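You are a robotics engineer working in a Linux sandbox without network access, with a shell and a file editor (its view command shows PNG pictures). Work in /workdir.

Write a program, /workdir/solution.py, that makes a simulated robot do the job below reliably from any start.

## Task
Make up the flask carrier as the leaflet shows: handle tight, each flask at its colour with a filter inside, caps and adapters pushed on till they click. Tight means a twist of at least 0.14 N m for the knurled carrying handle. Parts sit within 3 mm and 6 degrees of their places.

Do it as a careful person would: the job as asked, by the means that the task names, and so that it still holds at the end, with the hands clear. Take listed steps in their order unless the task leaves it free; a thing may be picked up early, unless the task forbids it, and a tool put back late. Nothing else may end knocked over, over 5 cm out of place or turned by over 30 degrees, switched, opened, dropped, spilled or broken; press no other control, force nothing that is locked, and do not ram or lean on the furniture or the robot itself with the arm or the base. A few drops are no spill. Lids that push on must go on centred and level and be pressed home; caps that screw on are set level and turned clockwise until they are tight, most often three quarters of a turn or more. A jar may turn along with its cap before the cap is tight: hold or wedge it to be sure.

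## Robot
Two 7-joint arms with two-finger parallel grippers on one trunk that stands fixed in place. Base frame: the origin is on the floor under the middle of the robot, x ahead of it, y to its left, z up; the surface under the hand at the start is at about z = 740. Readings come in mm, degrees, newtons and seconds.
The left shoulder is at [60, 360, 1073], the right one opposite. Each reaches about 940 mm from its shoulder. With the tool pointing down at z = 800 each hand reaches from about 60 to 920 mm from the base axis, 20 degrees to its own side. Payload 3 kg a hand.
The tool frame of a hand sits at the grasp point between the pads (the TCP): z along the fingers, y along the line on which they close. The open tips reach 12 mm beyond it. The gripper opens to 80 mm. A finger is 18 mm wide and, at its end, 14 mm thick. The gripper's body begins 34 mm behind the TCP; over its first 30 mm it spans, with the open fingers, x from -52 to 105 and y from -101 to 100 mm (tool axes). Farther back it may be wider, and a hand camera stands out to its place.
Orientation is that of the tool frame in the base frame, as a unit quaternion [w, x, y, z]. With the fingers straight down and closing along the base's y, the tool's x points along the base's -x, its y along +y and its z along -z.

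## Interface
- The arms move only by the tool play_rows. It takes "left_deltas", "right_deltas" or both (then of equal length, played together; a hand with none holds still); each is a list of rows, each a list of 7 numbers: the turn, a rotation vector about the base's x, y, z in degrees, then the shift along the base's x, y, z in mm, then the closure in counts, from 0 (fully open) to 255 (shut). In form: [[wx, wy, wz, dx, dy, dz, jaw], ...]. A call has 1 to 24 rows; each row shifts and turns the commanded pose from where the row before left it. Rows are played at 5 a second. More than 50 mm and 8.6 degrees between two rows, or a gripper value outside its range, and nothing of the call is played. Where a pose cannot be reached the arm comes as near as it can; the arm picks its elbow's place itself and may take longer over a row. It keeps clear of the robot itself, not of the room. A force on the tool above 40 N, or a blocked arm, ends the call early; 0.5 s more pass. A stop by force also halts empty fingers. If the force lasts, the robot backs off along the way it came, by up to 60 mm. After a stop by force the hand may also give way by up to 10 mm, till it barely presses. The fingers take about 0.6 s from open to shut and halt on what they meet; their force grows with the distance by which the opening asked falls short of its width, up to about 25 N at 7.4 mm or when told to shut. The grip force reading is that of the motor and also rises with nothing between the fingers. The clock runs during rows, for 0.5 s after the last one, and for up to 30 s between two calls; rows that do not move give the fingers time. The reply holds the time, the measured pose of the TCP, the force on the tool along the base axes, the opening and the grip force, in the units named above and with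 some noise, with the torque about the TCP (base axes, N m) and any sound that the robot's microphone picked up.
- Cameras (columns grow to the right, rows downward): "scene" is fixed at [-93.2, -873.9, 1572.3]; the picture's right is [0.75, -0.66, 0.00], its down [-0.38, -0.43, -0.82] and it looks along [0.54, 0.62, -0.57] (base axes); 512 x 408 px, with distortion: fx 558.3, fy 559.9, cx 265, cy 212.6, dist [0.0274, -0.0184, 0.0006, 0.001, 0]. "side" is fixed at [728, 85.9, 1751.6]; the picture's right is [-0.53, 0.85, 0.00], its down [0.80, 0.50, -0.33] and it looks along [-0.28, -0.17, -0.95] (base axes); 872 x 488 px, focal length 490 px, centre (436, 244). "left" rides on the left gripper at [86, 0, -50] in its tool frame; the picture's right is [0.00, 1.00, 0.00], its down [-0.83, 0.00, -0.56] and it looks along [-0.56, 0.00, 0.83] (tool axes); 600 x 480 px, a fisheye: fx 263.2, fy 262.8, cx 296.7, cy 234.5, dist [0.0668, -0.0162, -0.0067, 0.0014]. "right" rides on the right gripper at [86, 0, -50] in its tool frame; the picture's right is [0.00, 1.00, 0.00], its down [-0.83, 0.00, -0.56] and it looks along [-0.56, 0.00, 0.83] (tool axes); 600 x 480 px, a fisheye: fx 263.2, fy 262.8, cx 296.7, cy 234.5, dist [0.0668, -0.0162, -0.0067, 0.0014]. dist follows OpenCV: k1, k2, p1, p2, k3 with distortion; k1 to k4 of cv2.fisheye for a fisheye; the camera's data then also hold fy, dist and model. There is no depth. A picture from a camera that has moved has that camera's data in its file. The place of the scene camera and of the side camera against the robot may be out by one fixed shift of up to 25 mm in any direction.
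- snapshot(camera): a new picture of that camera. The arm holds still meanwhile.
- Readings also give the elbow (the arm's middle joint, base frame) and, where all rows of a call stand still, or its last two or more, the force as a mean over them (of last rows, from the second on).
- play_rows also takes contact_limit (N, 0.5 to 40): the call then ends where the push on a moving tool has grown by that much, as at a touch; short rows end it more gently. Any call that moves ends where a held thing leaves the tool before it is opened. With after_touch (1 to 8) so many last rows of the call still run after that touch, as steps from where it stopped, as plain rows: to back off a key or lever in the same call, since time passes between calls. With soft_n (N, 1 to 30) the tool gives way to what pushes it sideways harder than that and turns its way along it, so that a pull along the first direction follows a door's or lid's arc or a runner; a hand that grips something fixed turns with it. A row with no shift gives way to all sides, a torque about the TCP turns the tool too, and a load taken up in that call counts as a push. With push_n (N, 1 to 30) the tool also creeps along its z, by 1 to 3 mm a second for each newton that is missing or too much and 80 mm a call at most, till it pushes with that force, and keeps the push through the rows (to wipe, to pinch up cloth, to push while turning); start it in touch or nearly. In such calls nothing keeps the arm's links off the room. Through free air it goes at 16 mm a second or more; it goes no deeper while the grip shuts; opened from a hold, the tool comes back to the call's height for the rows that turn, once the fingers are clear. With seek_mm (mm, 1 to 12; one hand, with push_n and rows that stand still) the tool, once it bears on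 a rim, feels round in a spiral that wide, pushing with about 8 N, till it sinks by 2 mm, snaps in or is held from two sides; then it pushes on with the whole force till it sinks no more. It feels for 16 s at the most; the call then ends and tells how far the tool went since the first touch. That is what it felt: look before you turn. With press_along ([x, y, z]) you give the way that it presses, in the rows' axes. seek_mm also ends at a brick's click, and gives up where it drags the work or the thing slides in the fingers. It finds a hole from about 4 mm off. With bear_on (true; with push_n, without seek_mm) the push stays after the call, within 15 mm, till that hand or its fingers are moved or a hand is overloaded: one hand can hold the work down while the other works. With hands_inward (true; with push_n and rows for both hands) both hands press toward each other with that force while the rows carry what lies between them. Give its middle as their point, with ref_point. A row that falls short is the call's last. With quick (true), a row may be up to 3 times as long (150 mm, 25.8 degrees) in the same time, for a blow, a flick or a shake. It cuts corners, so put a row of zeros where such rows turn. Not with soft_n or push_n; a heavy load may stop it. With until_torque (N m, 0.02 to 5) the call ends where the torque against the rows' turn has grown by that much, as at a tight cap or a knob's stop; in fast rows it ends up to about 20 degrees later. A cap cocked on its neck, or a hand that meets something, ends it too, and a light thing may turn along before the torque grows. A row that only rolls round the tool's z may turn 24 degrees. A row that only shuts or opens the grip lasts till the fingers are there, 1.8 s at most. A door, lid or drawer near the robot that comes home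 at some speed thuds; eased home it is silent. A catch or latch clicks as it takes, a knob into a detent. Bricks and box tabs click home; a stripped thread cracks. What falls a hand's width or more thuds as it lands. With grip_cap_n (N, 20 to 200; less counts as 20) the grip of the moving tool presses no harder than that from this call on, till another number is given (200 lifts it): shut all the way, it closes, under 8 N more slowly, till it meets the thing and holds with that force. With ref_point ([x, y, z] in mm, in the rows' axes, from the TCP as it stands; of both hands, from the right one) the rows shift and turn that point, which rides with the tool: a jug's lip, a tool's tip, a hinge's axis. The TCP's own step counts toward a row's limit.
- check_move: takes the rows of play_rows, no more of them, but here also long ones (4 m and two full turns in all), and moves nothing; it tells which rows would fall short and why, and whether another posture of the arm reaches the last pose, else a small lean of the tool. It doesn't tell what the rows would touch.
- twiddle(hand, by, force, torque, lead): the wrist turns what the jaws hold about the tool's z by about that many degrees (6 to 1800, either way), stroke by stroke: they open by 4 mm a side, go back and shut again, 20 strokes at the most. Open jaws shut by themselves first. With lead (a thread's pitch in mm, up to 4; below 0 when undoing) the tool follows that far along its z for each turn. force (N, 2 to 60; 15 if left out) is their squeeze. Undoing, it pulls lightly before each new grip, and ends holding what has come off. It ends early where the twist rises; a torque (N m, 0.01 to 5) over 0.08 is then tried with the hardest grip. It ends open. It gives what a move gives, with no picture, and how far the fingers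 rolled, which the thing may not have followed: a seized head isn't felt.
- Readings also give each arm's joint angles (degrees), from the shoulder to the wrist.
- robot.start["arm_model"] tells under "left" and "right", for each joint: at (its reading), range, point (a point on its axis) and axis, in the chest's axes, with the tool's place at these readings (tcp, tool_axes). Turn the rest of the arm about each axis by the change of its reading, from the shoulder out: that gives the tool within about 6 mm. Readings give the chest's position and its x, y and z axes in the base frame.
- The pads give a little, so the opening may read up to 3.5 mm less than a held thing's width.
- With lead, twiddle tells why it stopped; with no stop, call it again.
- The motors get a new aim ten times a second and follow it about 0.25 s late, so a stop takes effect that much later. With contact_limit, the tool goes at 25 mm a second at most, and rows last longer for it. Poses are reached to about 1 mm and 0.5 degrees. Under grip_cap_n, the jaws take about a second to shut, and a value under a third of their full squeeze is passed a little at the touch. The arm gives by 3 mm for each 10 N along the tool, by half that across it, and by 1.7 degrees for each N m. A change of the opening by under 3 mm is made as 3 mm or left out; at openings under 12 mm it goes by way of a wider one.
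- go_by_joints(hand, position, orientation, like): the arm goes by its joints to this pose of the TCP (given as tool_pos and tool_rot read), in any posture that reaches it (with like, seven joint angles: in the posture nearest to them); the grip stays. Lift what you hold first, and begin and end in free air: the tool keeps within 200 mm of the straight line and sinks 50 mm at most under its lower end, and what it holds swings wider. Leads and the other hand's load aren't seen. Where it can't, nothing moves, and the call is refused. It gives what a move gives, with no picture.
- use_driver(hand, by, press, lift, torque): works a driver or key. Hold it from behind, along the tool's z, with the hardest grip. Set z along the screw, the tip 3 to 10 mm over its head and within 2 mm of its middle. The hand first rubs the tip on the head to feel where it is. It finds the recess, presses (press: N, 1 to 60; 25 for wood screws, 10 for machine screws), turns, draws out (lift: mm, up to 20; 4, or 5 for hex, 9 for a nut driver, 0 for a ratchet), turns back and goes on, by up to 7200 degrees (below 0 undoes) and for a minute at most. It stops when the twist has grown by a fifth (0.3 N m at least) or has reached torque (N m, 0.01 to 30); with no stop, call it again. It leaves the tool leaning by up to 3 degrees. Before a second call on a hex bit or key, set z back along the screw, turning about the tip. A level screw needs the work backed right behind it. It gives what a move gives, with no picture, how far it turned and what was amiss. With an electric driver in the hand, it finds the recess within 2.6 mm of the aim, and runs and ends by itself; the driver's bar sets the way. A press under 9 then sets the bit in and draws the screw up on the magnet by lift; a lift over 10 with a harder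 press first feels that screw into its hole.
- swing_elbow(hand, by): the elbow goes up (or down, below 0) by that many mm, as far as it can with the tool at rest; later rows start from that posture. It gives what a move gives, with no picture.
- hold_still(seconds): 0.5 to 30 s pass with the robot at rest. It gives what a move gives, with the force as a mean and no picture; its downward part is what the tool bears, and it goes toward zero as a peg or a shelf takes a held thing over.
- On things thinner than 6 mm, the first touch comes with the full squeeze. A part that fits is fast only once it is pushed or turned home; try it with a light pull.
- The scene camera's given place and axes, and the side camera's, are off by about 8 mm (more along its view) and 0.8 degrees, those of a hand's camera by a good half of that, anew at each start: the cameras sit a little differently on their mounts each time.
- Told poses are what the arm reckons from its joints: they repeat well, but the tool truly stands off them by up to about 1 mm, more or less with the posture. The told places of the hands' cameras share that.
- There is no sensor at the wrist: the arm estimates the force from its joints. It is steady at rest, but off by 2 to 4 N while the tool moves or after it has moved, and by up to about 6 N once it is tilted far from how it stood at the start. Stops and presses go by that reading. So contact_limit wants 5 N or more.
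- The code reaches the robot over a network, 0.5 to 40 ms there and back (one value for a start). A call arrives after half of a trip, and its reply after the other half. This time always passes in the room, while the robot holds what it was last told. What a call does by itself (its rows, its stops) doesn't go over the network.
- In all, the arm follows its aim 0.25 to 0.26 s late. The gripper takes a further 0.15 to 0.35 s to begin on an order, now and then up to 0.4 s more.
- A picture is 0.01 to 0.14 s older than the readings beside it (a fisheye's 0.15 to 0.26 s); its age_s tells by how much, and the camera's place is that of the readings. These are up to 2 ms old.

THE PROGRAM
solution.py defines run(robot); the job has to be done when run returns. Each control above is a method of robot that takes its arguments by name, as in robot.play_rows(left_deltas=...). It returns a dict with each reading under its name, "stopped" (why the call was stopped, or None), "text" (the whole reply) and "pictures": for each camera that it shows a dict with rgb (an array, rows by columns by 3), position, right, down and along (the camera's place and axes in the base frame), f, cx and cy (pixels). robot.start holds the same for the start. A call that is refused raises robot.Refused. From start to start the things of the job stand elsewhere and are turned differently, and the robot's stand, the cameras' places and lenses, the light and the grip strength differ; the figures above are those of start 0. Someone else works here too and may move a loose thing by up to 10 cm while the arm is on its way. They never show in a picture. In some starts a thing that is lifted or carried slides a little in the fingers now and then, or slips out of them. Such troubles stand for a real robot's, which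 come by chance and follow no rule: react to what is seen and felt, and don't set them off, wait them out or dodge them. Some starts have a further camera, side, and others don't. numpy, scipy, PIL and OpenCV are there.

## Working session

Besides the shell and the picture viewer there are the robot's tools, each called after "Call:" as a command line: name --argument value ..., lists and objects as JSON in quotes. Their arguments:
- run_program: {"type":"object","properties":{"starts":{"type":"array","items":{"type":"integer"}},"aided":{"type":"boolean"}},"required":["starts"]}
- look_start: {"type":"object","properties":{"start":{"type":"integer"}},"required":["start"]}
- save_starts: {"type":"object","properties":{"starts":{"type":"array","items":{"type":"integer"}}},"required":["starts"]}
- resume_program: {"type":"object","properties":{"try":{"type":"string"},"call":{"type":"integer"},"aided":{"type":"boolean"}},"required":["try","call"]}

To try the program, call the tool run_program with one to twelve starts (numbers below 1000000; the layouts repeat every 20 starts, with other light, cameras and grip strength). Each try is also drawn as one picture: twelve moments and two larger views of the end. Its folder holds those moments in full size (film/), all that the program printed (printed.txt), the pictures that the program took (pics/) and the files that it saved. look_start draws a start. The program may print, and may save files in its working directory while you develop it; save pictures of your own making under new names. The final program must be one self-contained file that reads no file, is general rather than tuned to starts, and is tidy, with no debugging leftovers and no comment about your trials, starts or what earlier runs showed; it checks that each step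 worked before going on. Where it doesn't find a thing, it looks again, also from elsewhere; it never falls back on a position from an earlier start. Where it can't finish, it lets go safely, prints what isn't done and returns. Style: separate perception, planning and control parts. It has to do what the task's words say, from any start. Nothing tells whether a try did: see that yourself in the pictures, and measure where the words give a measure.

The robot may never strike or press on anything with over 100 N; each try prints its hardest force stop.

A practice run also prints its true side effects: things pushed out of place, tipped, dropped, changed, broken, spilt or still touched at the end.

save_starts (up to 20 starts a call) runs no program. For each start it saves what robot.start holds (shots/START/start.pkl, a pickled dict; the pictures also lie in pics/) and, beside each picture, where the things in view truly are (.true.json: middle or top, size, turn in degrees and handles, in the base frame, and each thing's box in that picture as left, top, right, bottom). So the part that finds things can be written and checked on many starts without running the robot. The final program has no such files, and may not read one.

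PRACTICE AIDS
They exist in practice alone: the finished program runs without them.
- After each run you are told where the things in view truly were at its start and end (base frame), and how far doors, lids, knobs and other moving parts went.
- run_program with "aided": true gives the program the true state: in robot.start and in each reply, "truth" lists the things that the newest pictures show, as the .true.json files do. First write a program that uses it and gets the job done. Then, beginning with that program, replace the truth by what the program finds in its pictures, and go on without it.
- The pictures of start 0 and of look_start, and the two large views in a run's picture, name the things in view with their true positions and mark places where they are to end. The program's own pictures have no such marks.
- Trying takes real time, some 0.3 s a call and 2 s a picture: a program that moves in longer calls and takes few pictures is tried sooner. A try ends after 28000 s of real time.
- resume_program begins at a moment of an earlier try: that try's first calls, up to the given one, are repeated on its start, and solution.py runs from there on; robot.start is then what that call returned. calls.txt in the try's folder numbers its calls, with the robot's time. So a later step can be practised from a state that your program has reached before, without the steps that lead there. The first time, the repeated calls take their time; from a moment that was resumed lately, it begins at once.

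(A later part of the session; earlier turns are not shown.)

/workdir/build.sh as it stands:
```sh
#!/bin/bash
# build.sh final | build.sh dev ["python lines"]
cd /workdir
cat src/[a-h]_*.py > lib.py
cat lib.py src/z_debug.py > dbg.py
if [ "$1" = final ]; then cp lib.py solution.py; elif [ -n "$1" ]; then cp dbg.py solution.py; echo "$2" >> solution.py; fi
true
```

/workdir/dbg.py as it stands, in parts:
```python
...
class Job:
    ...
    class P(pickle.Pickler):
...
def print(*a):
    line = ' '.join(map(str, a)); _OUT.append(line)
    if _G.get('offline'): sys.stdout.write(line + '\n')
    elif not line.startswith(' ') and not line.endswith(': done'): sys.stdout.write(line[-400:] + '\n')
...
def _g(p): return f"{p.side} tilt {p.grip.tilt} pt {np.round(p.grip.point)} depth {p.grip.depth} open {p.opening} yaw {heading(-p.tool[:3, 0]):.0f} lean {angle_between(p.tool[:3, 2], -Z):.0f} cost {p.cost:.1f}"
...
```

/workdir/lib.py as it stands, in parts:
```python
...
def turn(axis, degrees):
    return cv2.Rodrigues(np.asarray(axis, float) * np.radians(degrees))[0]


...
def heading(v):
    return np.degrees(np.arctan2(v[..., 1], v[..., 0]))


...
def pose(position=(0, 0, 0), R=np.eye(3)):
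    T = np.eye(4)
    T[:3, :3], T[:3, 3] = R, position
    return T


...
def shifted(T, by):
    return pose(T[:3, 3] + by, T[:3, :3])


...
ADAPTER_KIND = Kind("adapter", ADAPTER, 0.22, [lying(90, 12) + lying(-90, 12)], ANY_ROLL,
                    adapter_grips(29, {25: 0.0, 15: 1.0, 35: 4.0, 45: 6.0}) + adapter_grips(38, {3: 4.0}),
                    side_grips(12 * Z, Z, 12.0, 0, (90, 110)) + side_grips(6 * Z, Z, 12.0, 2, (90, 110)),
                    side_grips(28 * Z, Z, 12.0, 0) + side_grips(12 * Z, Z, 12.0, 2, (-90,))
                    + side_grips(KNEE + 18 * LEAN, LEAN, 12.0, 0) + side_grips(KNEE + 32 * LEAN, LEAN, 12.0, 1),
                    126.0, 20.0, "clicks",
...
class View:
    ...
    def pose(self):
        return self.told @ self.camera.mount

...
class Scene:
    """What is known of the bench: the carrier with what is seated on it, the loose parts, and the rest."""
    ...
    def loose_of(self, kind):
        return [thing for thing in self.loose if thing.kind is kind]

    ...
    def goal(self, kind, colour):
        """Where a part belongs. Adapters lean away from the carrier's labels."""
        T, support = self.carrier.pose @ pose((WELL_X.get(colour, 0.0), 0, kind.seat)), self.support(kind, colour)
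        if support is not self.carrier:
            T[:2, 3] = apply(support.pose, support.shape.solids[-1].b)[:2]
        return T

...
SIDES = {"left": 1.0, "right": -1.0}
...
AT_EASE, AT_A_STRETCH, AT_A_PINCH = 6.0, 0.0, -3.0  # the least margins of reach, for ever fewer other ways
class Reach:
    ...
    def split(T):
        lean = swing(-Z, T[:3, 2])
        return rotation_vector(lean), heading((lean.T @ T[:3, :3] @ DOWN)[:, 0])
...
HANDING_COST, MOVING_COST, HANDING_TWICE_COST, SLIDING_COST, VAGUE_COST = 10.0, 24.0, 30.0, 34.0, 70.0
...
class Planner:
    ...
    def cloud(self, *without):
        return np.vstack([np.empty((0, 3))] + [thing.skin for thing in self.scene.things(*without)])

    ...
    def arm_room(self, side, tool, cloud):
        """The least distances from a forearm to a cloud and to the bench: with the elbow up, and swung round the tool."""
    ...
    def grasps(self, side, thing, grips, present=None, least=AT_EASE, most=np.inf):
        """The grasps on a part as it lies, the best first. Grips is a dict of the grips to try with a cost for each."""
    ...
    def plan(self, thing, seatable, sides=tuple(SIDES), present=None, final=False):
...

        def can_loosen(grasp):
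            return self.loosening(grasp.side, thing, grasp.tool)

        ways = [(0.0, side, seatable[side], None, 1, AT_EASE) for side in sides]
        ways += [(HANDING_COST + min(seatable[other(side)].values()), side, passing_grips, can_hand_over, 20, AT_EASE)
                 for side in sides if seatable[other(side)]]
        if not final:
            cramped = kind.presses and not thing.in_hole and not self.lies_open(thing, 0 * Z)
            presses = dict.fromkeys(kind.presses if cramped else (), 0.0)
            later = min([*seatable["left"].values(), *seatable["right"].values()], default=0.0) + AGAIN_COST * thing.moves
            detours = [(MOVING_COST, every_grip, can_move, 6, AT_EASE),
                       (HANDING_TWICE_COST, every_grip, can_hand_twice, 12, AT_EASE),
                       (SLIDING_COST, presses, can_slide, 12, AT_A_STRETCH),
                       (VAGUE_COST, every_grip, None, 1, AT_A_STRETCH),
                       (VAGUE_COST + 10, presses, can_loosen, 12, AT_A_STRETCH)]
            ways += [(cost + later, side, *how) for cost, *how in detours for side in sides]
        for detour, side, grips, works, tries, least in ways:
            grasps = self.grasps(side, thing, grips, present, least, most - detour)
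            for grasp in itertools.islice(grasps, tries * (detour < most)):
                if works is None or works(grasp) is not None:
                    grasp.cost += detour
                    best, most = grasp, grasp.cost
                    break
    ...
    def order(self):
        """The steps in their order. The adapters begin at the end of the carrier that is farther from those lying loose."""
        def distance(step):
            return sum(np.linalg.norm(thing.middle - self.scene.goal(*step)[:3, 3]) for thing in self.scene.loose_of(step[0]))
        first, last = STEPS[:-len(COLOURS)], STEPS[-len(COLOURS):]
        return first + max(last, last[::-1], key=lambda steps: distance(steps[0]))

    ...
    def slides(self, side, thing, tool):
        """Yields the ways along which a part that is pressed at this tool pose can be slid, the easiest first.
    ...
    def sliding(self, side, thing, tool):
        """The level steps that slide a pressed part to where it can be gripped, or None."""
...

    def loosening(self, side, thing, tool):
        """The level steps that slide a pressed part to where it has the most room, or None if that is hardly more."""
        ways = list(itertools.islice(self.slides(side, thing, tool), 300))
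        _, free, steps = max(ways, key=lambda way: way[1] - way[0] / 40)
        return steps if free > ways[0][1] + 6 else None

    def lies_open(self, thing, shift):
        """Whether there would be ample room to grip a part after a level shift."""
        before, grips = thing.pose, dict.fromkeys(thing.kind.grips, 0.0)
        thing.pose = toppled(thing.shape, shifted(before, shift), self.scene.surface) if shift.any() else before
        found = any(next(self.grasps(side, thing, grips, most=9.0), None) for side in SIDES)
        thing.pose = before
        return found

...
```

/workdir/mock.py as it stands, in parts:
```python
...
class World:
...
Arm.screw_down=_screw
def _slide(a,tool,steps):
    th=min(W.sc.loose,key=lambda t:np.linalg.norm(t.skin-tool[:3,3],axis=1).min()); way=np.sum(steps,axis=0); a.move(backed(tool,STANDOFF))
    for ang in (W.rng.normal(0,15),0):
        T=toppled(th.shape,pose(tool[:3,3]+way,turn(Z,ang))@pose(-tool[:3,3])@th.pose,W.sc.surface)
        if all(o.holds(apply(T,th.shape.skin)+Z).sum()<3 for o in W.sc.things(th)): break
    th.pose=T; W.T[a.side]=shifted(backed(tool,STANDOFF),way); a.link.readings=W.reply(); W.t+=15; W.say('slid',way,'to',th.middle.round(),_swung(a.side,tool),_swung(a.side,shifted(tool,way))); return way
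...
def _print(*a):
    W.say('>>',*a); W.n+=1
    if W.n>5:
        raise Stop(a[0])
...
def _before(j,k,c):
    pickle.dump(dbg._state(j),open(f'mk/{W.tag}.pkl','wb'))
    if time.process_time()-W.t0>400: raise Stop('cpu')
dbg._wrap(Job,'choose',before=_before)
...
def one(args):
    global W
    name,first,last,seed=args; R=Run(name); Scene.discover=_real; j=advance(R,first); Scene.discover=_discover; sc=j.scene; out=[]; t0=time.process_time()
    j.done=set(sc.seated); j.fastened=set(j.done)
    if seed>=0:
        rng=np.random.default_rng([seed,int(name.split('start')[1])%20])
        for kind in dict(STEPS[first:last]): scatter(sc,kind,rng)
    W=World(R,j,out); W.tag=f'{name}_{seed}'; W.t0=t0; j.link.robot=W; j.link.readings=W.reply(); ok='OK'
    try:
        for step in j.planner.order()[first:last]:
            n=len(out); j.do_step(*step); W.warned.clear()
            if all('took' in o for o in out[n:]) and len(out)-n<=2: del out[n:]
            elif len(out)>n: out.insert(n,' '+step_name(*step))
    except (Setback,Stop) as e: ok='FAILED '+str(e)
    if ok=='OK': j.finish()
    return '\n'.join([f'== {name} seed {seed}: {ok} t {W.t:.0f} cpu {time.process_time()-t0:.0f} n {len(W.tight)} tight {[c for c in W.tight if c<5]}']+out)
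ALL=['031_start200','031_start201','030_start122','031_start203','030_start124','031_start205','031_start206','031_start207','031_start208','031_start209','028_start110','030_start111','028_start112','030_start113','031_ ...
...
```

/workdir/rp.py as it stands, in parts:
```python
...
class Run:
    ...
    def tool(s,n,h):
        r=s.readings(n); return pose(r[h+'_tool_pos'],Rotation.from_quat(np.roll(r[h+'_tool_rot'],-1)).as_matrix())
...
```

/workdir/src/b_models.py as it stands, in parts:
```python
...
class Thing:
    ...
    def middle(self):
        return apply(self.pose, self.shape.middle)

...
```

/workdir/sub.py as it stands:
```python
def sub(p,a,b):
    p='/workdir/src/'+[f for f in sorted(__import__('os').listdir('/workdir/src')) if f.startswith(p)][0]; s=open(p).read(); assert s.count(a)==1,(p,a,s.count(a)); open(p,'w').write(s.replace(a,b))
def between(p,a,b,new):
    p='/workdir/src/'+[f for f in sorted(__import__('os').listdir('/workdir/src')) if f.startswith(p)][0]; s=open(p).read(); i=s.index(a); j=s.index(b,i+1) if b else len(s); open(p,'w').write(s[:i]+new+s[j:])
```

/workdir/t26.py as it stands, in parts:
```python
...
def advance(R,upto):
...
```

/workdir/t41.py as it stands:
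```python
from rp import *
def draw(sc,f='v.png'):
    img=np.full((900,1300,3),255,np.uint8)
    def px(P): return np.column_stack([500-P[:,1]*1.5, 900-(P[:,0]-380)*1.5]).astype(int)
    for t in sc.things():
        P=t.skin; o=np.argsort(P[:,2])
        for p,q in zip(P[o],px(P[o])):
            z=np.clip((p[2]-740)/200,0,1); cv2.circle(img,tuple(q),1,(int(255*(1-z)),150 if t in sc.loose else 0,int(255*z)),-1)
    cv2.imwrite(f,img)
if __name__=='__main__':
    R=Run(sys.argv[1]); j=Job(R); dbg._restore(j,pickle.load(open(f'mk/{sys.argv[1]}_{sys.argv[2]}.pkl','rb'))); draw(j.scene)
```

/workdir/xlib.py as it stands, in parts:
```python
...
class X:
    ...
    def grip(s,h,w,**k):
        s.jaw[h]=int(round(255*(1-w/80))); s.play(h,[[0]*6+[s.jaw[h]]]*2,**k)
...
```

View /workdir/v.png

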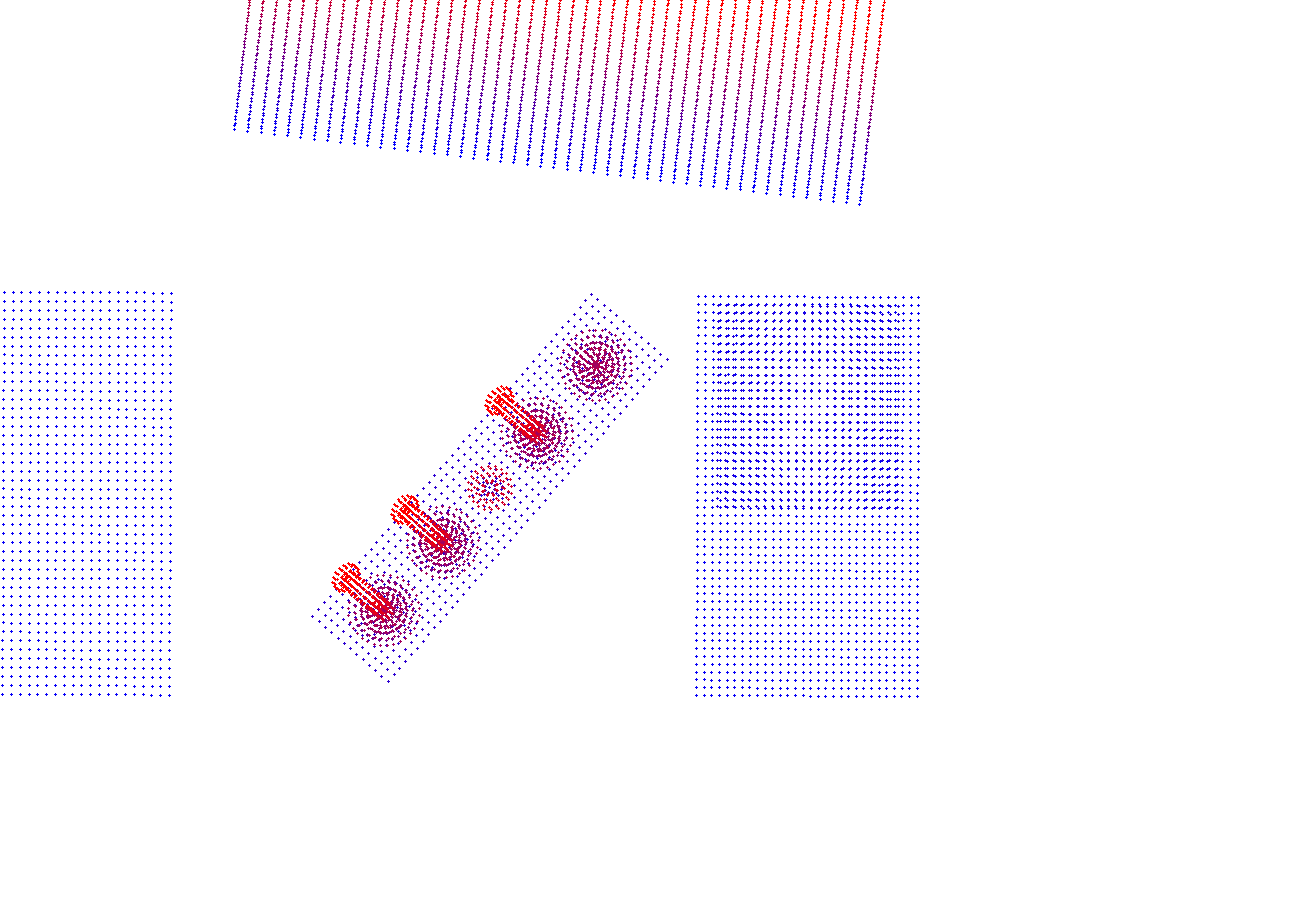

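```bash
cd /workdir && cat > t44.py <<'EOF'
from rp import *
from t26 import advance
from t41 import draw
import time
name=sys.argv[1]; at=np.array([float(x) for x in sys.argv[2].split(',')])
R=Run(name); j=advance(R,13); sc=j.scene; P=j.planner
th=min(sc.loose,key=lambda t:np.linalg.norm(t.middle[:2]-at)); print(th.middle,th.pose)
for t in list(sc.loose):
    if t is not th: sc.loose.remove(t)
n=int(sys.argv[3])
for k,c in P.order()[13:13+n]: sc.seated[k,c]=Thing(k.shapes[0] if hasattr(k,'shapes') else th.shape,sc.goal(k,c),k)
draw(sc)
for side in SIDES:
    for i,g in enumerate(itertools.islice(P.grasps(side,th,dict.fromkeys(th.kind.grips,0.),None,0.),8)): print('grip',side,dbg._g(g),np.round(P.arm_room(side,g.tool,P.cloud(th))))
    for i,g in enumerate(itertools.islice(P.grasps(side,th,dict.fromkeys(th.kind.presses,0.),None,0.),40)):
        t=time.process_time(); s=P.sliding(side,th,g.tool); print(i,dbg._g(g),np.round(P.arm_room(side,g.tool,P.cloud(th))),None if s is None else s.sum(axis=0),f'{time.process_time()-t:.1f}s')
EOF
python3 t44.py 031_start208 778,-155 3; grep -n "presses" -B2 -A12 src/b_models.py | sed -n 1,90p
```

```text
[ 777.9 -155.6  749.5] [[  -0.1   -0.6    0.8  751.7]
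 [  -0.1   -0.8   -0.6 -116.1]
 [   1.    -0.1    0.   749.9]
 [   0.     0.     0.     1. ]]
0 right tilt 15 pt [ 0.  0. 25.] depth 0.0 open 1.0 yaw 70 lean 15 cost 6.0 [46. 13.] None 0.1s
1 right tilt 15 pt [ 0.  0. 25.] depth 0.0 open 1.0 yaw 90 lean 15 cost 7.0 [46. 25.] None 0.1s
2 right tilt -30 pt [ 0.  0. 25.] depth 0.0 open 1.0 yaw -110 lean 30 cost 9.3 [64. 71.] None 0.3s
3 right tilt 15 pt [ 0.  0. 25.] depth 0.0 open 1.0 yaw 110 lean 15 cost 9.9 [51. 29.] None 0.1s
4 right tilt 0 pt [ 0. 16. 63.] depth 0.0 open 1.0 yaw -10 lean 0 cost 12.5 [35. -1.] None 0.6s
5 right tilt -4 pt [ 0. 16. 63.] depth 0.0 open 1.0 yaw -10 lean 4 cost 13.2 [42. 11.] None 0.3s
6 right tilt 0 pt [ 0. 16. 63.] depth 0.0 open 1.0 yaw -30 lean 0 cost 13.3 [41. -2.] None 0.3s
7 right tilt -30 pt [ 0. 16. 63.] depth 0.0 open 1.0 yaw -130 lean 30 cost 14.2 [60. 68.] None 0.1s
8 right tilt 0 pt [ 0. 16. 63.] depth 0.0 open 1.0 yaw 130 lean 0 cost 14.8 [41. -2.] None 0.1s
9 right tilt -15 pt [ 0.  0. 25.] depth 0.0 open 1.0 yaw -110 lean 15 cost 15.6 [32. 19.] None 0.2s
10 right tilt -4 pt [ 0. 16. 63.] depth 0.0 open 1.0 yaw -30 lean 4 cost 16.0 [40. 17.] None 0.2s
11 right tilt 4 pt [ 0. 16. 63.] depth 0.0 open 1.0 yaw -10 lean 4 cost 16.7 [ 30. -11.] None 0.8s
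12 right tilt 4 pt [ 0. 16. 63.] depth 0.0 open 1.0 yaw -30 lean 4 cost 19.0 [ 33. -15.] None 0.3s
13 right tilt 0 pt [ 0.  1. 46.] depth 0.0 open 1.0 yaw -10 lean 0 cost 19.9 [ 19. -17.] [  48. -216.    0.] 2.1s
14 right tilt 30 pt [ 0.  0. 25.] depth 0.0 open 1.0 yaw 110 lean 30 cost 20.3 [81. 82.] None 0.1s
15 right tilt -4 pt [ 0. 16. 63.] depth 0.0 open 1.0 yaw 150 lean 4 cost 20.8 [ 40. -13.] None 0.1s
16 right tilt -4 pt [ 0. 16. 63.] depth 0.0 open 1.0 yaw 130 lean 4 cost 21.4 [ 29. -17.] None 0.1s
17 right tilt -4 pt [ 0.  1. 46.] depth 0.0 open 1.0 yaw -10 lean 4 cost 22.8 [25. -4.] None 0.3s
18 right tilt 4 pt [ 0.  0. 25.] depth 0.0 open 1.0 yaw 110 lean 4 cost 31.3 [ 25. -17.] None 0.1s
19 right tilt -15 pt [ 0. 16. 63.] depth 0.0 open 1.0 yaw 130 lean 15 cost 33.4 [ 34. -40.] None 0.2s
20 right tilt -15 pt [ 0. 16. 63.] depth 0.0 open 1.0 yaw 110 lean 15 cost 40.4 [ 15. -53.] None 0.1s
21 right tilt 15 pt [ 0. 16. 63.] depth 0.0 open 1.0 yaw -30 lean 15 cost 49.2 [ 48. -26.] None 0.8s
22 right tilt -4 pt [ 0. 16. 63.] depth 0.0 open 1.0 yaw 170 lean 4 cost 50.8 [ 37. -10.] None 0.1s
23 right tilt -15 pt [ 0. 16. 63.] depth 0.0 open 1.0 yaw 150 lean 15 cost 53.1 [ 41. -32.] None 0.3s
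259-
260-
261:def presses(point, radius, cost):
262-    return [Press(point, Z, 0.0, tilt, cost + abs(tilt) / 10, tuple(range(0, 360, 20)), plays=(1,), radius=radius)
263-            for tilt in (0, 4, -4, 15, -15, 30, -30)]
264-
265-
266-@dataclass(frozen=True, eq=False)
267-class Kind:
268-    """A sort of part: how it looks and lies, how it may be held, and how it sits on the carrier."""
269-    name: str
270-    shape: Shape
271-    sure: float  # the quality from which it counts as seen
272-    rests: list  # groups of orientations in which it lies as a rule, the likeliest first
273-    tumbles: list  # the orientations that it may have after a fall or a push
--
280-    spare: float = 0.0  # it is let go this far above its seat
281-    soft: bool = False  # it goes oval between the pads
282:    presses: list = ()  # with these it can be slid out of a place that is too narrow for a grip
283-
284-    @property
285-    def grips(self):
286-        return self.seating_grips + self.passing_grips + self.moving_grips
287-
288-
289-LEANS = {0: 0.0, 12: 0.6, -12: 0.8, 25: 1.5, -25: 2.0, 35: 3.0, -35: 4.0, 45: 5.0, -45: 6.0}
290-UPRIGHT = [np.eye(3)]
291-ANY_TILT = [R for tilt in range(20, 170, 20) for R in lying(tilt, 18)] + [DOWN]
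292-ANY_ROLL = [R @ turn(Y, tilt) @ roll @ turn(X, 22.5)
293-            for R in yaws(15, 0, 180) for tilt in range(54, 127, 18) for roll in yaws(30)]
294-HANDLE_KIND = Kind("handle", HANDLE, 0.24, [lying(86, 6)], ANY_TILT, top_grips(120, 29.5, {0: 0.0}),
295-                   side_grips(85 * Z, Z, 9.5, 1) + side_grips(60 * Z, Z, 9.5, 2),
296-                   side_grips(132 * Z, Z, 29.5, 1), 22.0, 14.0, "screws",
297:                   presses=presses(90 * Z, 4.8, 0) + presses(55 * Z, 4.8, 1) + presses(132 * Z, 14.5, 1))
298-FLASK_KINDS = {colour: Kind(colour + " flask", shape, 0.22, [UPRIGHT, lying(90, 10)], ANY_TILT, top_grips(94, 30.5, LEANS),
299-                            side_grips(45 * Z, Z, 39.5, 1) + side_grips(25 * Z, Z, 39.5, 2),
300-                            side_grips(70 * Z, Z, 39.5, 1), 8.0, 28.0, "rests", 0.5)
301-               for colour, shape in FLASKS.items()}
302-FILTER_KIND = Kind("filter", FILTER, 0.38, [UPRIGHT, lying(90, 20)], ANY_TILT,
303-                   top_grips(5.5, 29.0, {0: 0.0, 12: 1.5, -12: 1.5, 25: 3.0, -25: 3.0, 45: 6.0, -45: 6.0})
304-                   + top_grips(9.0, 29.0, {0: 8.0, 25: 10.0}),
305-                   side_grips(9 * Z, Z, 29.0, 1) + [Grip(1 * Z, Z, 28.0, 180, 1.0)], [], 106.5, 7.5, "rests", 2.5)
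306-CAP_KIND = Kind("cap", CAP, 0.25, [UPRIGHT, lying(90, 15)], ANY_TILT, top_grips(28, 23.0, LEANS),
307-                side_grips(12 * Z, Z, 47.0, 1), side_grips(37 * Z, Z, 23.0, 1), 100.0, 21.5, "clicks", soft=True)
308-ADAPTER_KIND = Kind("adapter", ADAPTER, 0.22, [lying(90, 12) + lying(-90, 12)], ANY_ROLL,
309-                    adapter_grips(29, {25: 0.0, 15: 1.0, 35: 4.0, 45: 6.0}) + adapter_grips(38, {3: 4.0}),
--
312-                    + side_grips(KNEE + 18 * LEAN, LEAN, 12.0, 0) + side_grips(KNEE + 32 * LEAN, LEAN, 12.0, 1),
313-                    126.0, 20.0, "clicks",
314:                    presses=presses(KNEE + 2 * (LEAN - Z), 6.0, 0) + presses(25 * Z, 6.0, 2) + presses(KNEE + 22 * LEAN, 6.0, 2))
315-
316-
317-def toppled(shape, T, surface):
318-    """The pose at which a shape comes to rest from a given one. Surface gives the height of what is under some points."""
319-    for most in np.geomspace(14, 0.7, 14):
320-        points = apply(T, shape.skin)
321-        centre = points.mean(axis=0)
322-        levers = np.radians(points - centre)
323-        rises = np.column_stack([np.ones(len(points)), levers[:, 1], -levers[:, 0]])
324-        step = linprog([1, 0, 0], -rises, points[:, 2] - surface(points), bounds=[(None, None)] + [(-most, most)] * 2).x
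325-        T = pose(centre + step[0] * Z, turn((*step[1:], 0), 1.0)) @ pose(-centre) @ T
326-    return T
```

View /workdir/v.png

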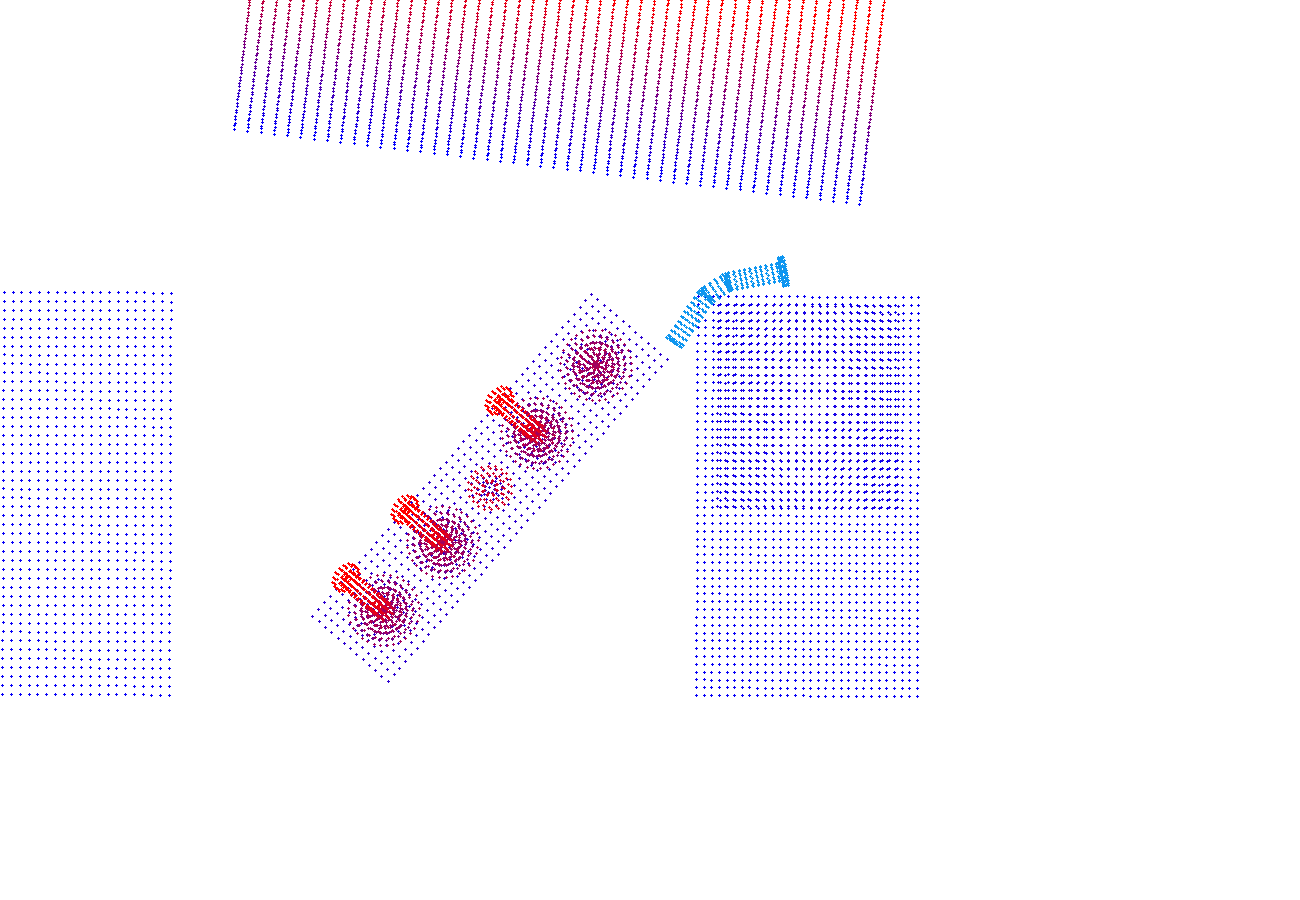

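```bash
cd /workdir && cat t26.py | head -30; cat > t45.py <<'EOF'
from rp import *
from t26 import advance
from mock import ALL
import mock
Scene.discover=mock._real
def one(name):
    out=[name]
    R=Run(name); late=advance(R,13); late.scene.loose=list(late.scene.loose)
    for th in late.scene.loose_of(ADAPTER_KIND):
        if th.in_hole: continue
        s=f'   {th.middle}'
        for n in (0,1,5,9,13,16):
            j=advance(R,min(n,13)); P=j.planner; t=min(j.scene.loose,key=lambda t:np.linalg.norm(t.middle-th.middle))
            if n==16:
                j.scene.loose=[t]
                for k,c in P.order()[13:16]: j.scene.seated[k,c]=Thing(th.shape,j.scene.goal(k,c),k)
            gs=[g for side in SIDES for g in itertools.islice(P.grasps(side,t,dict.fromkeys(t.kind.grips,0.),None,0.),30)]
            ps=[] if len(gs)>5 else [g for side in SIDES for g in itertools.islice(P.grasps(side,t,dict.fromkeys(t.kind.presses,0.),None,0.),10)]
            ok=sum(P.sliding(g.side,t,g.tool) is not None for g in ps)
            s+=f' | {n}: g{len(gs)}'+(f' c{min(g.cost for g in gs):.0f}' if gs else '')+(f' p{ok}/{len(ps)}' if len(gs)<=5 else '')
        out.append(s)
    return '\n'.join(out)
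if __name__=='__main__':
    from multiprocessing import Pool
    cv2.setNumThreads(1)
    with Pool(2) as p:
        for s in p.imap(one,sys.argv[1:] or ALL): print(s,flush=True)
EOF
timeout 560 python3 t45.py 031_start208 030_start116 031_start217 030_start111 031_start219 030_start135 030_start122 030_start113
```

```text
from rp import *
def advance(R,upto):
    j=R.job(0); sc=j.scene
    if R.dir.endswith('019_start50'):
        vs=[R.view(n) for n in R.snaps[:9]]; vs=[v for v in vs if v.hand=='right']
        sc.loose=[t for t in sc.loose if t.kind is not ADAPTER_KIND]; sc.discover(ADAPTER_KIND,vs,round_about(sc.tray.middle,210),4)
    for kind,col in STEPS[:upto]:
        th=sorted(sc.loose_of(kind),key=lambda t:(not t.in_hole,t.tilt))[0]
        sc.loose.remove(th); th.in_hole=False; th.pose=sc.goal(kind,col); sc.seated[kind,col]=th
    return j
if __name__=='__main__':
  for name in sys.argv[1:]:
    R=Run(name); j=advance(R,13); sc=j.scene; k=ADAPTER_KIND; print(name,sc.carrier.middle,heading(sc.carrier.pose[:3,0]),sc.leaflet.pose[:3,3],heading(sc.leaflet.pose[:3,0]))
    for col in COLOURS:
        seat=j.planner.seatable(k,col); print(' ',col,{s:{g.tilt:round(float(c),1) for g,c in d.items()} for s,d in seat.items()})
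        sc.seated[k,col]=Thing(ADAPTER,sc.goal(k,col),k)
    for col in COLOURS: del sc.seated[k,col]
    for th in sc.loose_of(k):
        if th.in_hole: print(' ',th.middle.round(),{s:{g.grip.tilt:round(float(g.cost),1) for g in j.planner.grasps(s,th,dict.fromkeys(k.seating_grips,0))} for s in SIDES})
031_start208
   [ 777.9 -155.6  749.5] | 0: g0 p0/0 | 1: g0 p0/10 | 5: g0 p0/2 | 9: g0 p0/2 | 13: g0 p0/2 | 16: g0 p0/10
030_start116
   [ 711.1 -239.1  751.2] | 0: g0 p10/10 | 1: g0 p10/10 | 5: g0 p10/10 | 9: g0 p10/10 | 13: g0 p10/10 | 16: g0 p10/10
   [ 608.5 -223.   751.9] | 0: g2 c26 p11/20 | 1: g2 c26 p9/20 | 5: g2 c26 p5/12 | 9: g2 c26 p4/12 | 13: g2 c26 p4/12 | 16: g2 c34 p0/12
031_start217
   [ 792.7 -267.1  747.4] | 0: g1 c8 p10/10 | 1: g3 c7 p10/10 | 5: g3 c7 p10/10 | 9: g3 c7 p10/10 | 13: g3 c7 p10/10 | 16: g4 c7 p10/10
   [ 671.8 -128.3  749.9] | 0: g0 p10/20 | 1: g0 p2/20 | 5: g0 p2/20 | 9: g0 p3/20 | 13: g0 p2/17 | 16: g0 p10/20
030_start111
   [ 639.1 -447.7  751.4] | 0: g0 p10/10 | 1: g0 p10/10 | 5: g0 p10/10 | 9: g0 p10/10 | 13: g0 p10/10 | 16: g0 p10/10
   [ 636.9 -242.1  746.9] | 0: g3 c8 p20/20 | 1: g3 c7 p11/11 | 5: g1 c7 p10/10 | 9: g1 c7 p10/10 | 13: g1 c7 p10/10 | 16: g0 p7/10
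   [ 682.5 -285.1  747.2] | 0: g7 c4 | 1: g10 c4 | 5: g10 c4 | 9: g10 c4 | 13: g10 c4 | 16: g10 c4
031_start219
   [ 692.2 -345.   747.9] | 0: g0 p10/10 | 1: g0 p10/10 | 5: g0 p10/10 | 9: g0 p10/10 | 13: g0 p10/10 | 16: g1 c34 p10/10
   [ 717.5 -187.2  750.5] | 0: g0 p9/10 | 1: g0 p10/10 | 5: g0 p4/10 | 9: g0 p4/10 | 13: g0 p1/10 | 16: g0 p0/10
030_start135
   [ 742.8 -448.2  748.6] | 0: g0 p10/10 | 1: g1 c11 p10/10 | 5: g1 c11 p10/10 | 9: g1 c11 p10/10 | 13: g1 c11 p10/10 | 16: g8 c9
   [ 739.3 -225.9  746.7] | 0: g2 c19 p10/10 | 1: g8 c5 | 5: g8 c5 | 9: g8 c5 | 13: g8 c5 | 16: g7 c20
030_start122
   [ 722.8 -223.5  749.9] | 0: g0 p11/12 | 1: g0 p10/10 | 5: g0 p10/10 | 9: g0 p10/10 | 13: g0 p10/10 | 16: g0 p10/10
   [ 780.3 -374.8  748.3] | 0: g0 p10/10 | 1: g1 c13 p10/10 | 5: g1 c13 p10/10 | 9: g1 c13 p10/10 | 13: g1 c13 p10/10 | 16: g1 c13 p10/10
   [ 808.6 -238.7  747.5] | 0: g2 c25 p10/10 | 1: g7 c8 | 5: g7 c8 | 9: g7 c8 | 13: g7 c8 | 16: g7 c8
030_start113
   [ 732.5 -238.2  748.4] | 0: g0 p0/10 | 1: g0 p3/10 | 5: g0 p0/10 | 9: g0 p0/10 | 13: g0 p0/10 | 16: g2 c17 p8/10
```

```bash
cd /workdir && grep -n "adapter at green" -A400 runs/031_start208/debug.txt | grep -E "choose|slid|took|set_down|adapter at green:|NEW POS" | cut -c1-170 | head -40; cat > t46.py <<'EOF'
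from rp import *
from t26 import advance
from t41 import draw
R=Run('031_start208'); j=advance(R,13); sc=j.scene; P=j.planner
th=min(sc.loose,key=lambda t:np.linalg.norm(t.middle[:2]-(778,-155))); sc.loose=[th]
for k,c in P.order()[13:16]: sc.seated[k,c]=Thing(th.shape,sc.goal(k,c),k)
T0=th.pose.copy(); mid=th.middle
for sh,ang in (((0,0,0),0),((16,16,0),0),((16,16,0),15),((16,16,0),-15)):
    th.pose=pose(mid+sh,turn(Z,ang))@pose(-mid)@T0; print(sh,ang,th.middle)
    for side in SIDES:
        print(side,'grips',len(list(P.grasps(side,th,dict.fromkeys(th.kind.grips,0.),None,0.))))
        for i,g in enumerate(itertools.islice(P.grasps(side,th,dict.fromkeys(th.kind.presses,0.),None,0.),40)):
            W=list(itertools.islice(P.slides(side,th,g.tool),400)); E=np.array([w[2].sum(axis=0) for w in W]); F=[w[1] for w in W]
            print('  ',i,g.grip.tilt,g.grip.point.round(),f'yaw {heading(-g.tool[:3,0]):.0f} c{g.cost:.0f} cells',len(W),E.min(axis=0)[:2],E.max(axis=0)[:2],f'free {F[0]:.0f} {max(F):.0f}')
EOF
python3 t46.py
```

```text
271-   #1047 t1577 choose 5.2s right tilt 0 pt [ 0.  1. 46.] depth 0.0 open 1.0 yaw -10 lean 0 cost 47.5
274-   #1063 t1609 slid [ 32. -37.  -0.] of [  32. -200.    0.]
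277-   #1069 t1617 choose 14.5s right tilt 15 pt [ 0. 16. 63.] depth 0.0 open 1.0 yaw 30 lean 15 cost 42.1
281-   #1082 t1650 slid [ 16. -22.  -0.] of [  16. -144.    0.]
284:adapter at green: no way to take it was found
287-   #1097 t1683 choose 10.7s right tilt 15 pt [ 0.  1. 46.] depth 0.0 open 1.0 yaw 10 lean 15 cost 40.2
290-   #1115 t1722 slid [  -7. -119.   -0.] of [  -8. -120.    0.]
293-   #1121 t1729 choose 13.8s right tilt 15 pt [ 0.  1. 46.] depth 0.0 open 1.0 yaw 10 lean 15 cost 38.3
296-   #1137 t1765 slid [ -6. -55.  -0.] of [ -8. -56.   0.]
299-   #1143 t1772 choose 12.8s right tilt 90 pt [ 0. 13. 60.] depth 7.5 open 30.0 yaw -59 lean 11 cost 34.0
302-   #1160 t1803 took w 12.2 F 23.7 right tilt 90 pt [ 0. 13. 60.] depth 6 open 30.0 yaw -59 lean 5 cost 36.9
306-   #1167 t1816 set_down True 0.6s at [576.2 -58.3 748. ] tilt 90.0
308-   #1167 t1816 choose 1.0s left tilt 90 pt [0. 0. 6.] depth 7.5 open 30.0 yaw 1 lean 0 cost 24.7
310-   #1184 t1840 took w 11.3 F 23.8 left tilt 90 pt [ 0.  0. 12.] depth 7.5 open 30.0 yaw 1 lean 1 cost 22.3
315-   #1202 t1861 took w 12.0 F 23.3 right tilt 15 pt [ 0.  0. 43.] depth 0.0 open 26.0 yaw 6 lean 49 cost 4.3
(0, 0, 0) 0 [ 777.9 -155.6  749.5]
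left grips 0
right grips 0
   0 15 [ 0.  0. 25.] yaw 70 c6 cells 2 [0. 0.] [8. 0.] free 0 2
   1 15 [ 0.  0. 25.] yaw 90 c7 cells 1 [0. 0.] [0. 0.] free 0 0
   2 -30 [ 0.  0. 25.] yaw -110 c9 cells 7 [0. 0.] [16. 16.] free 0 13
   3 15 [ 0.  0. 25.] yaw 110 c10 cells 2 [0. 0.] [0. 8.] free 0 2
   4 0 [ 0. 16. 63.] yaw -10 c13 cells 26 [  0. -48.] [32. 32.] free 0 17
   5 -4 [ 0. 16. 63.] yaw -10 c13 cells 12 [  0. -16.] [16. 24.] free 0 7
   6 0 [ 0. 16. 63.] yaw -30 c13 cells 7 [  0. -16.] [16.  8.] free 0 2
   7 -30 [ 0. 16. 63.] yaw -130 c14 cells 3 [ 0. -8.] [0. 8.] free 0 2
   8 0 [ 0. 16. 63.] yaw 130 c15 cells 4 [ 0. -8.] [ 0. 16.] free 0 2
   9 -15 [ 0.  0. 25.] yaw -110 c16 cells 2 [0. 0.] [8. 0.] free 0 2
   10 -4 [ 0. 16. 63.] yaw -30 c16 cells 8 [  0. -16.] [16.  8.] free 0 2
   11 4 [ 0. 16. 63.] yaw -10 c17 cells 36 [  0. -80.] [40. 32.] free 0 17
   12 4 [ 0. 16. 63.] yaw -30 c19 cells 9 [  0. -16.] [24.  8.] free 0 2
   13 0 [ 0.  1. 46.] yaw -10 c20 cells 347 [-216. -232.] [56. 16.] free 0 71
   14 30 [ 0.  0. 25.] yaw 110 c20 cells 3 [0. 0.] [ 0. 16.] free 0 2
   15 -4 [ 0. 16. 63.] yaw 150 c21 cells 4 [ 0. -8.] [ 0. 16.] free 0 2
   16 -4 [ 0. 16. 63.] yaw 130 c21 cells 5 [ 0. -8.] [ 8. 24.] free 0 2
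   17 -4 [ 0.  1. 46.] yaw -10 c23 cells 9 [  0. -16.] [16. 16.] free 0 7
   18 4 [ 0.  0. 25.] yaw 110 c31 cells 2 [0. 0.] [8. 0.] free 0 2
   19 -15 [ 0. 16. 63.] yaw 130 c33 cells 11 [ 0. -8.] [16. 24.] free 0 13
   20 -15 [ 0. 16. 63.] yaw 110 c40 cells 2 [0. 0.] [0. 8.] free 0 2
   21 15 [ 0. 16. 63.] yaw -30 c49 cells 35 [   0. -128.] [40.  8.] free 0 7
   22 -4 [ 0. 16. 63.] yaw 170 c51 cells 3 [0. 0.] [ 0. 16.] free 0 2
   23 -15 [ 0. 16. 63.] yaw 150 c53 cells 15 [  0. -16.] [24. 40.] free 0 17
(16, 16, 0) 0 [ 793.9 -139.6  749.5]
left grips 0
right grips 0
   0 0 [ 0. 16. 63.] yaw -10 c24 cells 26 [-16. -64.] [16. 16.] free 13 17
   1 0 [ 0. 16. 63.] yaw 10 c25 cells 17 [  0. -80.] [16. 16.] free 13 17
   2 4 [ 0. 16. 63.] yaw -10 c27 cells 36 [-16. -96.] [24. 16.] free 13 17
   3 0 [ 0.  1. 46.] yaw 130 c30 cells 13 [-16. -24.] [ 0. 16.] free 13 13
   4 0 [ 0.  1. 46.] yaw -10 c33 cells 217 [-208. -232.] [40.  0.] free 13 57
   5 -4 [ 0.  1. 46.] yaw 130 c37 cells 7 [-16. -24.] [0. 8.] free 13 13
   6 -15 [ 0. 16. 63.] yaw 150 c37 cells 1 [0. 0.] [0. 0.] free 13 13
   7 -15 [ 0. 16. 63.] yaw 130 c45 cells 11 [-16. -24.] [0. 8.] free 13 13
   8 0 [ 0.  1. 46.] yaw 10 c53 cells 246 [-208. -232.] [40.  0.] free 13 57
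(16, 16, 0) 15 [ 793.9 -139.6  749.5]
left grips 0
right grips 0
   0 15 [ 0.  0. 25.] yaw 90 c10 cells 6 [-16. -16.] [0. 8.] free 10 10
   1 -30 [ 0.  0. 25.] yaw -110 c11 cells 4 [-8. -8.] [0. 0.] free 10 10
   2 15 [ 0.  0. 25.] yaw 110 c22 cells 7 [-24. -16.] [0. 0.] free 10 10
   3 15 [ 0.  0. 25.] yaw 130 c25 cells 8 [-24. -16.] [0. 8.] free 10 10
   4 0 [ 0. 16. 63.] yaw -10 c27 cells 12 [-16. -24.] [8. 8.] free 10 10
   5 0 [ 0. 16. 63.] yaw 10 c27 cells 5 [  0. -24.] [8. 8.] free 10 10
   6 4 [ 0. 16. 63.] yaw -10 c30 cells 17 [-16. -24.] [16.  8.] free 10 12
   7 0 [ 0.  1. 46.] yaw 130 c30 cells 8 [-16. -16.] [0. 8.] free 10 10
   8 0 [ 0.  1. 46.] yaw -10 c34 cells 8 [  0. -24.] [16.  0.] free 10 10
   9 -15 [ 0. 16. 63.] yaw 150 c39 cells 3 [ -8. -16.] [0. 0.] free 10 10
   10 -4 [ 0.  1. 46.] yaw 130 c41 cells 2 [-8. -8.] [0. 0.] free 10 10
   11 -4 [ 0.  1. 46.] yaw 150 c44 cells 8 [-16. -16.] [0. 8.] free 10 10
   12 -15 [ 0. 16. 63.] yaw 130 c49 cells 9 [-16. -16.] [0. 8.] free 10 10
(16, 16, 0) -15 [ 793.9 -139.6  749.5]
left grips 0
right grips 0
   0 0 [ 0. 16. 63.] yaw -10 c22 cells 250 [-216. -232.] [40. 16.] free 14 60
   1 4 [ 0. 16. 63.] yaw -10 c24 cells 273 [-216. -232.] [48. 16.] free 14 66
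   2 0 [ 0.  1. 46.] yaw 10 c28 cells 243 [-216. -232.] [40.  0.] free 14 60
   3 4 [ 0.  0. 25.] yaw 130 c32 cells 7 [-16. -24.] [0. 0.] free 14 14
   4 4 [ 0.  1. 46.] yaw -10 c32 cells 271 [-216. -232.] [48.  0.] free 14 66
   5 0 [ 0.  1. 46.] yaw -10 c33 cells 223 [-216. -232.] [32.  0.] free 14 55
   6 -15 [ 0. 16. 63.] yaw 150 c36 cells 6 [ -8. -32.] [0. 0.] free 14 14
   7 -4 [ 0.  1. 46.] yaw 130 c36 cells 11 [-16. -32.] [ 0. 16.] free 14 14
   8 -15 [ 0. 16. 63.] yaw 130 c41 cells 7 [ -8. -32.] [0. 8.] free 14 14
   9 -4 [ 0. 16. 63.] yaw 130 c52 cells 18 [-16. -32.] [ 0. 24.] free 14 14
```

```bash
cd /workdir && cat > e2.py <<'EOF'
from sub import *
sub('e_','''        def can_loosen(grasp):
            return self.loosening(grasp.side, thing, grasp.tool)
''','''        def can_loosen(grasp):
            return self.loosening(grasp.side, thing, grasp.tool, 20.0)

        def can_nudge(grasp):
            return self.loosening(grasp.side, thing, grasp.tool)
''')
sub('e_','(SLIDING_COST, presses, can_slide, 12, AT_A_STRETCH)','(SLIDING_COST, presses, can_slide, 30, AT_A_STRETCH)')
sub('e_','''(VAGUE_COST + 10, presses, can_loosen, 12, AT_A_STRETCH)]''','''(VAGUE_COST + 10, presses, can_loosen, 30, AT_A_STRETCH),
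                       (VAGUE_COST + 70, presses, can_nudge, 30, AT_A_STRETCH)]''')
between('e_','    def loosening(self','    def lies_open','''    def loosening(self, side, thing, tool, least_gain=3.0):
        """The level steps that slide a pressed part out of its corner and to the most room, or None if they gain too little."""
        def gain(way):
            cost, free, steps = way
            return free - ways[0][1] + min(np.linalg.norm(steps.sum(axis=0)), 90) / 4 - cost / 100
        ways = list(itertools.islice(self.slides(side, thing, tool), 300))
        best = max(ways, key=gain)
        return best[2] if gain(best) > least_gain else None

''')
s=open('/workdir/mock.py').read()
s=s.replace("    W=World(R,j,out);","""    if seed<-1:
        rng=np.random.default_rng(-seed)
        for th in sc.loose:
            if th.tilt>30: th.pose=pose(th.middle+rng.normal(0,0.8,3)*(1,1,0),turn(Z,rng.normal(0,1.5)))@pose(-th.middle)@th.pose
        sc.leaflet.pose=shifted(sc.leaflet.pose,rng.normal(0,2,3)*(1,1,0))
    W=World(R,j,out); W.rng=np.random.default_rng(abs(seed)); W.partial=seed<-1;""")
s=s.replace("def _slide(a,tool,steps):\n","def _slide(a,tool,steps):\n    if W.partial and W.rng.random()<0.5: steps=steps[:W.rng.integers(2,9)]\n")
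s=s.replace("if W.n>5:","if W.n>7:").replace(">400: raise",">700: raise")
open('/workdir/mock.py','w').write(s)
EOF
python3 e2.py && ./build.sh && (time timeout 570 python3 mock.py 13:17 -1,-2,-3,-4,-5,-6,-7,-8 031_start208) 2>&1 | cut -c1-130
```

```text
== 031_start208 seed -1: OK t 203 cpu 52 n 8 tight [-18]
 adapter at green
  t109 slid [  48. -216.    0.] to [ 827. -373.  748.] swung -18 swung 33
  t127 took [ 827. -373.  748.] right 90 [ 0.  0. 12.] cost 33 swung 60
  t137 set down [ 576. -199.  754.]
  t152 took [ 576. -199.  754.] left 90 [ 0.  0. 12.] cost 17 swung 42
  t174 took [ 585.   14. 1016.] right 25 [ 0.  0. 44.] cost 6 swung 119
== 031_start208 seed -2: OK t 255 cpu 68 n 12 tight [-6, 4]
 adapter at green
  t109 slid [16. -8.  0.] to [ 795. -162.  748.] swung -6 swung 4
  t136 slid [ 24. -32.   0.] to [ 819. -194.  748.] swung 21 swung 35
  t162 slid [ -24. -168.    0.] to [ 794. -361.  748.] swung 10 swung 104
  t179 took [ 794. -361.  748.] right 90 [ 0.  0. 12.] cost 32 swung 90
  t189 set down [ 576. -199.  754.]
  t204 took [ 576. -199.  754.] left 90 [ 0.  0. 12.] cost 17 swung 42
  t226 took [ 585.   14. 1016.] right 25 [ 0.  0. 44.] cost 6 swung 119
== 031_start208 seed -3: OK t 229 cpu 56 n 10 tight [-16]
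 adapter at green
  t109 slid [ 24. -16.   0.] to [ 805. -175.  751.] swung -16 swung 6
  t136 slid [   0. -160.    0.] to [ 806. -333.  748.] swung 13 swung 101
  t153 took [ 806. -333.  748.] right 90 [0. 0. 6.] cost 34 swung 69
  t163 set down [ 576. -199.  754.]
  t178 took [ 576. -199.  754.] left 90 [ 0.  0. 12.] cost 17 swung 42
  t200 took [ 585.   14. 1016.] right 25 [ 0.  0. 44.] cost 6 swung 119
== 031_start208 seed -4: OK t 202 cpu 48 n 8 tight [-19]
 adapter at green
  t109 slid [  16. -192.    0.] to [ 793. -347.  748.] swung -19 swung 75
  t127 took [ 793. -347.  748.] right 90 [ 0.  0. 12.] cost 31 swung 85
  t136 set down [ 576. -199.  754.]
  t152 took [ 576. -199.  754.] left 90 [ 0.  0. 12.] cost 17 swung 42
  t174 took [ 585.   14. 1016.] right 25 [ 0.  0. 44.] cost 6 swung 119
== 031_start208 seed -5: OK t 229 cpu 54 n 10 tight [-7]
 adapter at green
  t109 slid [  32. -176.    0.] to [ 813. -328.  748.] swung -7 swung 73
  t136 slid [-24. -40.   0.] to [ 790. -369.  748.] swung 97 swung 107
  t153 took [ 790. -369.  748.] right 90 [ 0.  0. 12.] cost 31 swung 82
  t163 set down [ 576. -199.  754.]
  t178 took [ 576. -199.  754.] left 90 [ 0.  0. 12.] cost 17 swung 42
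  t200 took [ 585.   14. 1016.] right 25 [ 0.  0. 44.] cost 6 swung 119
== 031_start208 seed -6: OK t 203 cpu 46 n 8 tight [-9]
 adapter at green
  t109 slid [  32. -184.    0.] to [ 809. -347.  748.] swung -9 swung 70
  t128 took [ 809. -347.  748.] right 90 [ 0.  0. 12.] cost 31 swung 83
  t137 set down [ 576. -199.  754.]
  t152 took [ 576. -199.  754.] left 90 [ 0.  0. 12.] cost 17 swung 42
  t174 took [ 585.   14. 1016.] right 25 [ 0.  0. 44.] cost 6 swung 119
== 031_start208 seed -7: OK t 202 cpu 46 n 8 tight [-18]
 adapter at green
  t109 slid [  16. -192.    0.] to [ 795. -348.  748.] swung -18 swung 77
  t127 took [ 795. -348.  748.] right 90 [ 0.  0. 12.] cost 31 swung 85
  t136 set down [ 576. -199.  754.]
  t152 took [ 576. -199.  754.] left 90 [ 0.  0. 12.] cost 17 swung 42
  t174 took [ 585.   14. 1016.] right 25 [ 0.  0. 44.] cost 6 swung 119
== 031_start208 seed -8: OK t 227 cpu 56 n 10 tight [0, -2, -9]
 adapter at green
  t107 slid [24. 16.  0.] to [ 805. -136.  748.] swung 0 swung -2
  t136 slid [ -16. -224.    0.] to [ 799. -355.  748.] swung -9 swung 80
  t153 took [ 799. -355.  748.] right -90 [ 0. 23. 70.] cost 33 swung 56
  t162 set down [ 576. -199.  754.]
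  t179 took [ 576. -199.  754.] left 90 [ 0.  0. 12.] cost 19 swung 12
  t199 took [ 585.   14. 1016.] right 25 [ 0.  0. 44.] cost 6 swung 119

real	3m41.161s
user	6m48.702s
sys	0m17.759s
```

```bash
cd /workdir && (python3 mock.py 13:17 -2,0,1 > m_2.txt 2>&1; python3 mock.py 0:1 -2,0,1,2 > m_3.txt 2>&1; grep -h "==" m_2.txt m_3.txt | sort -t t -k3 | cut -c1-120; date)
```

```text
Still running in the background as job /tmp/bash_jobs.1000/5dc4f0693c3d (pid 13349).
```

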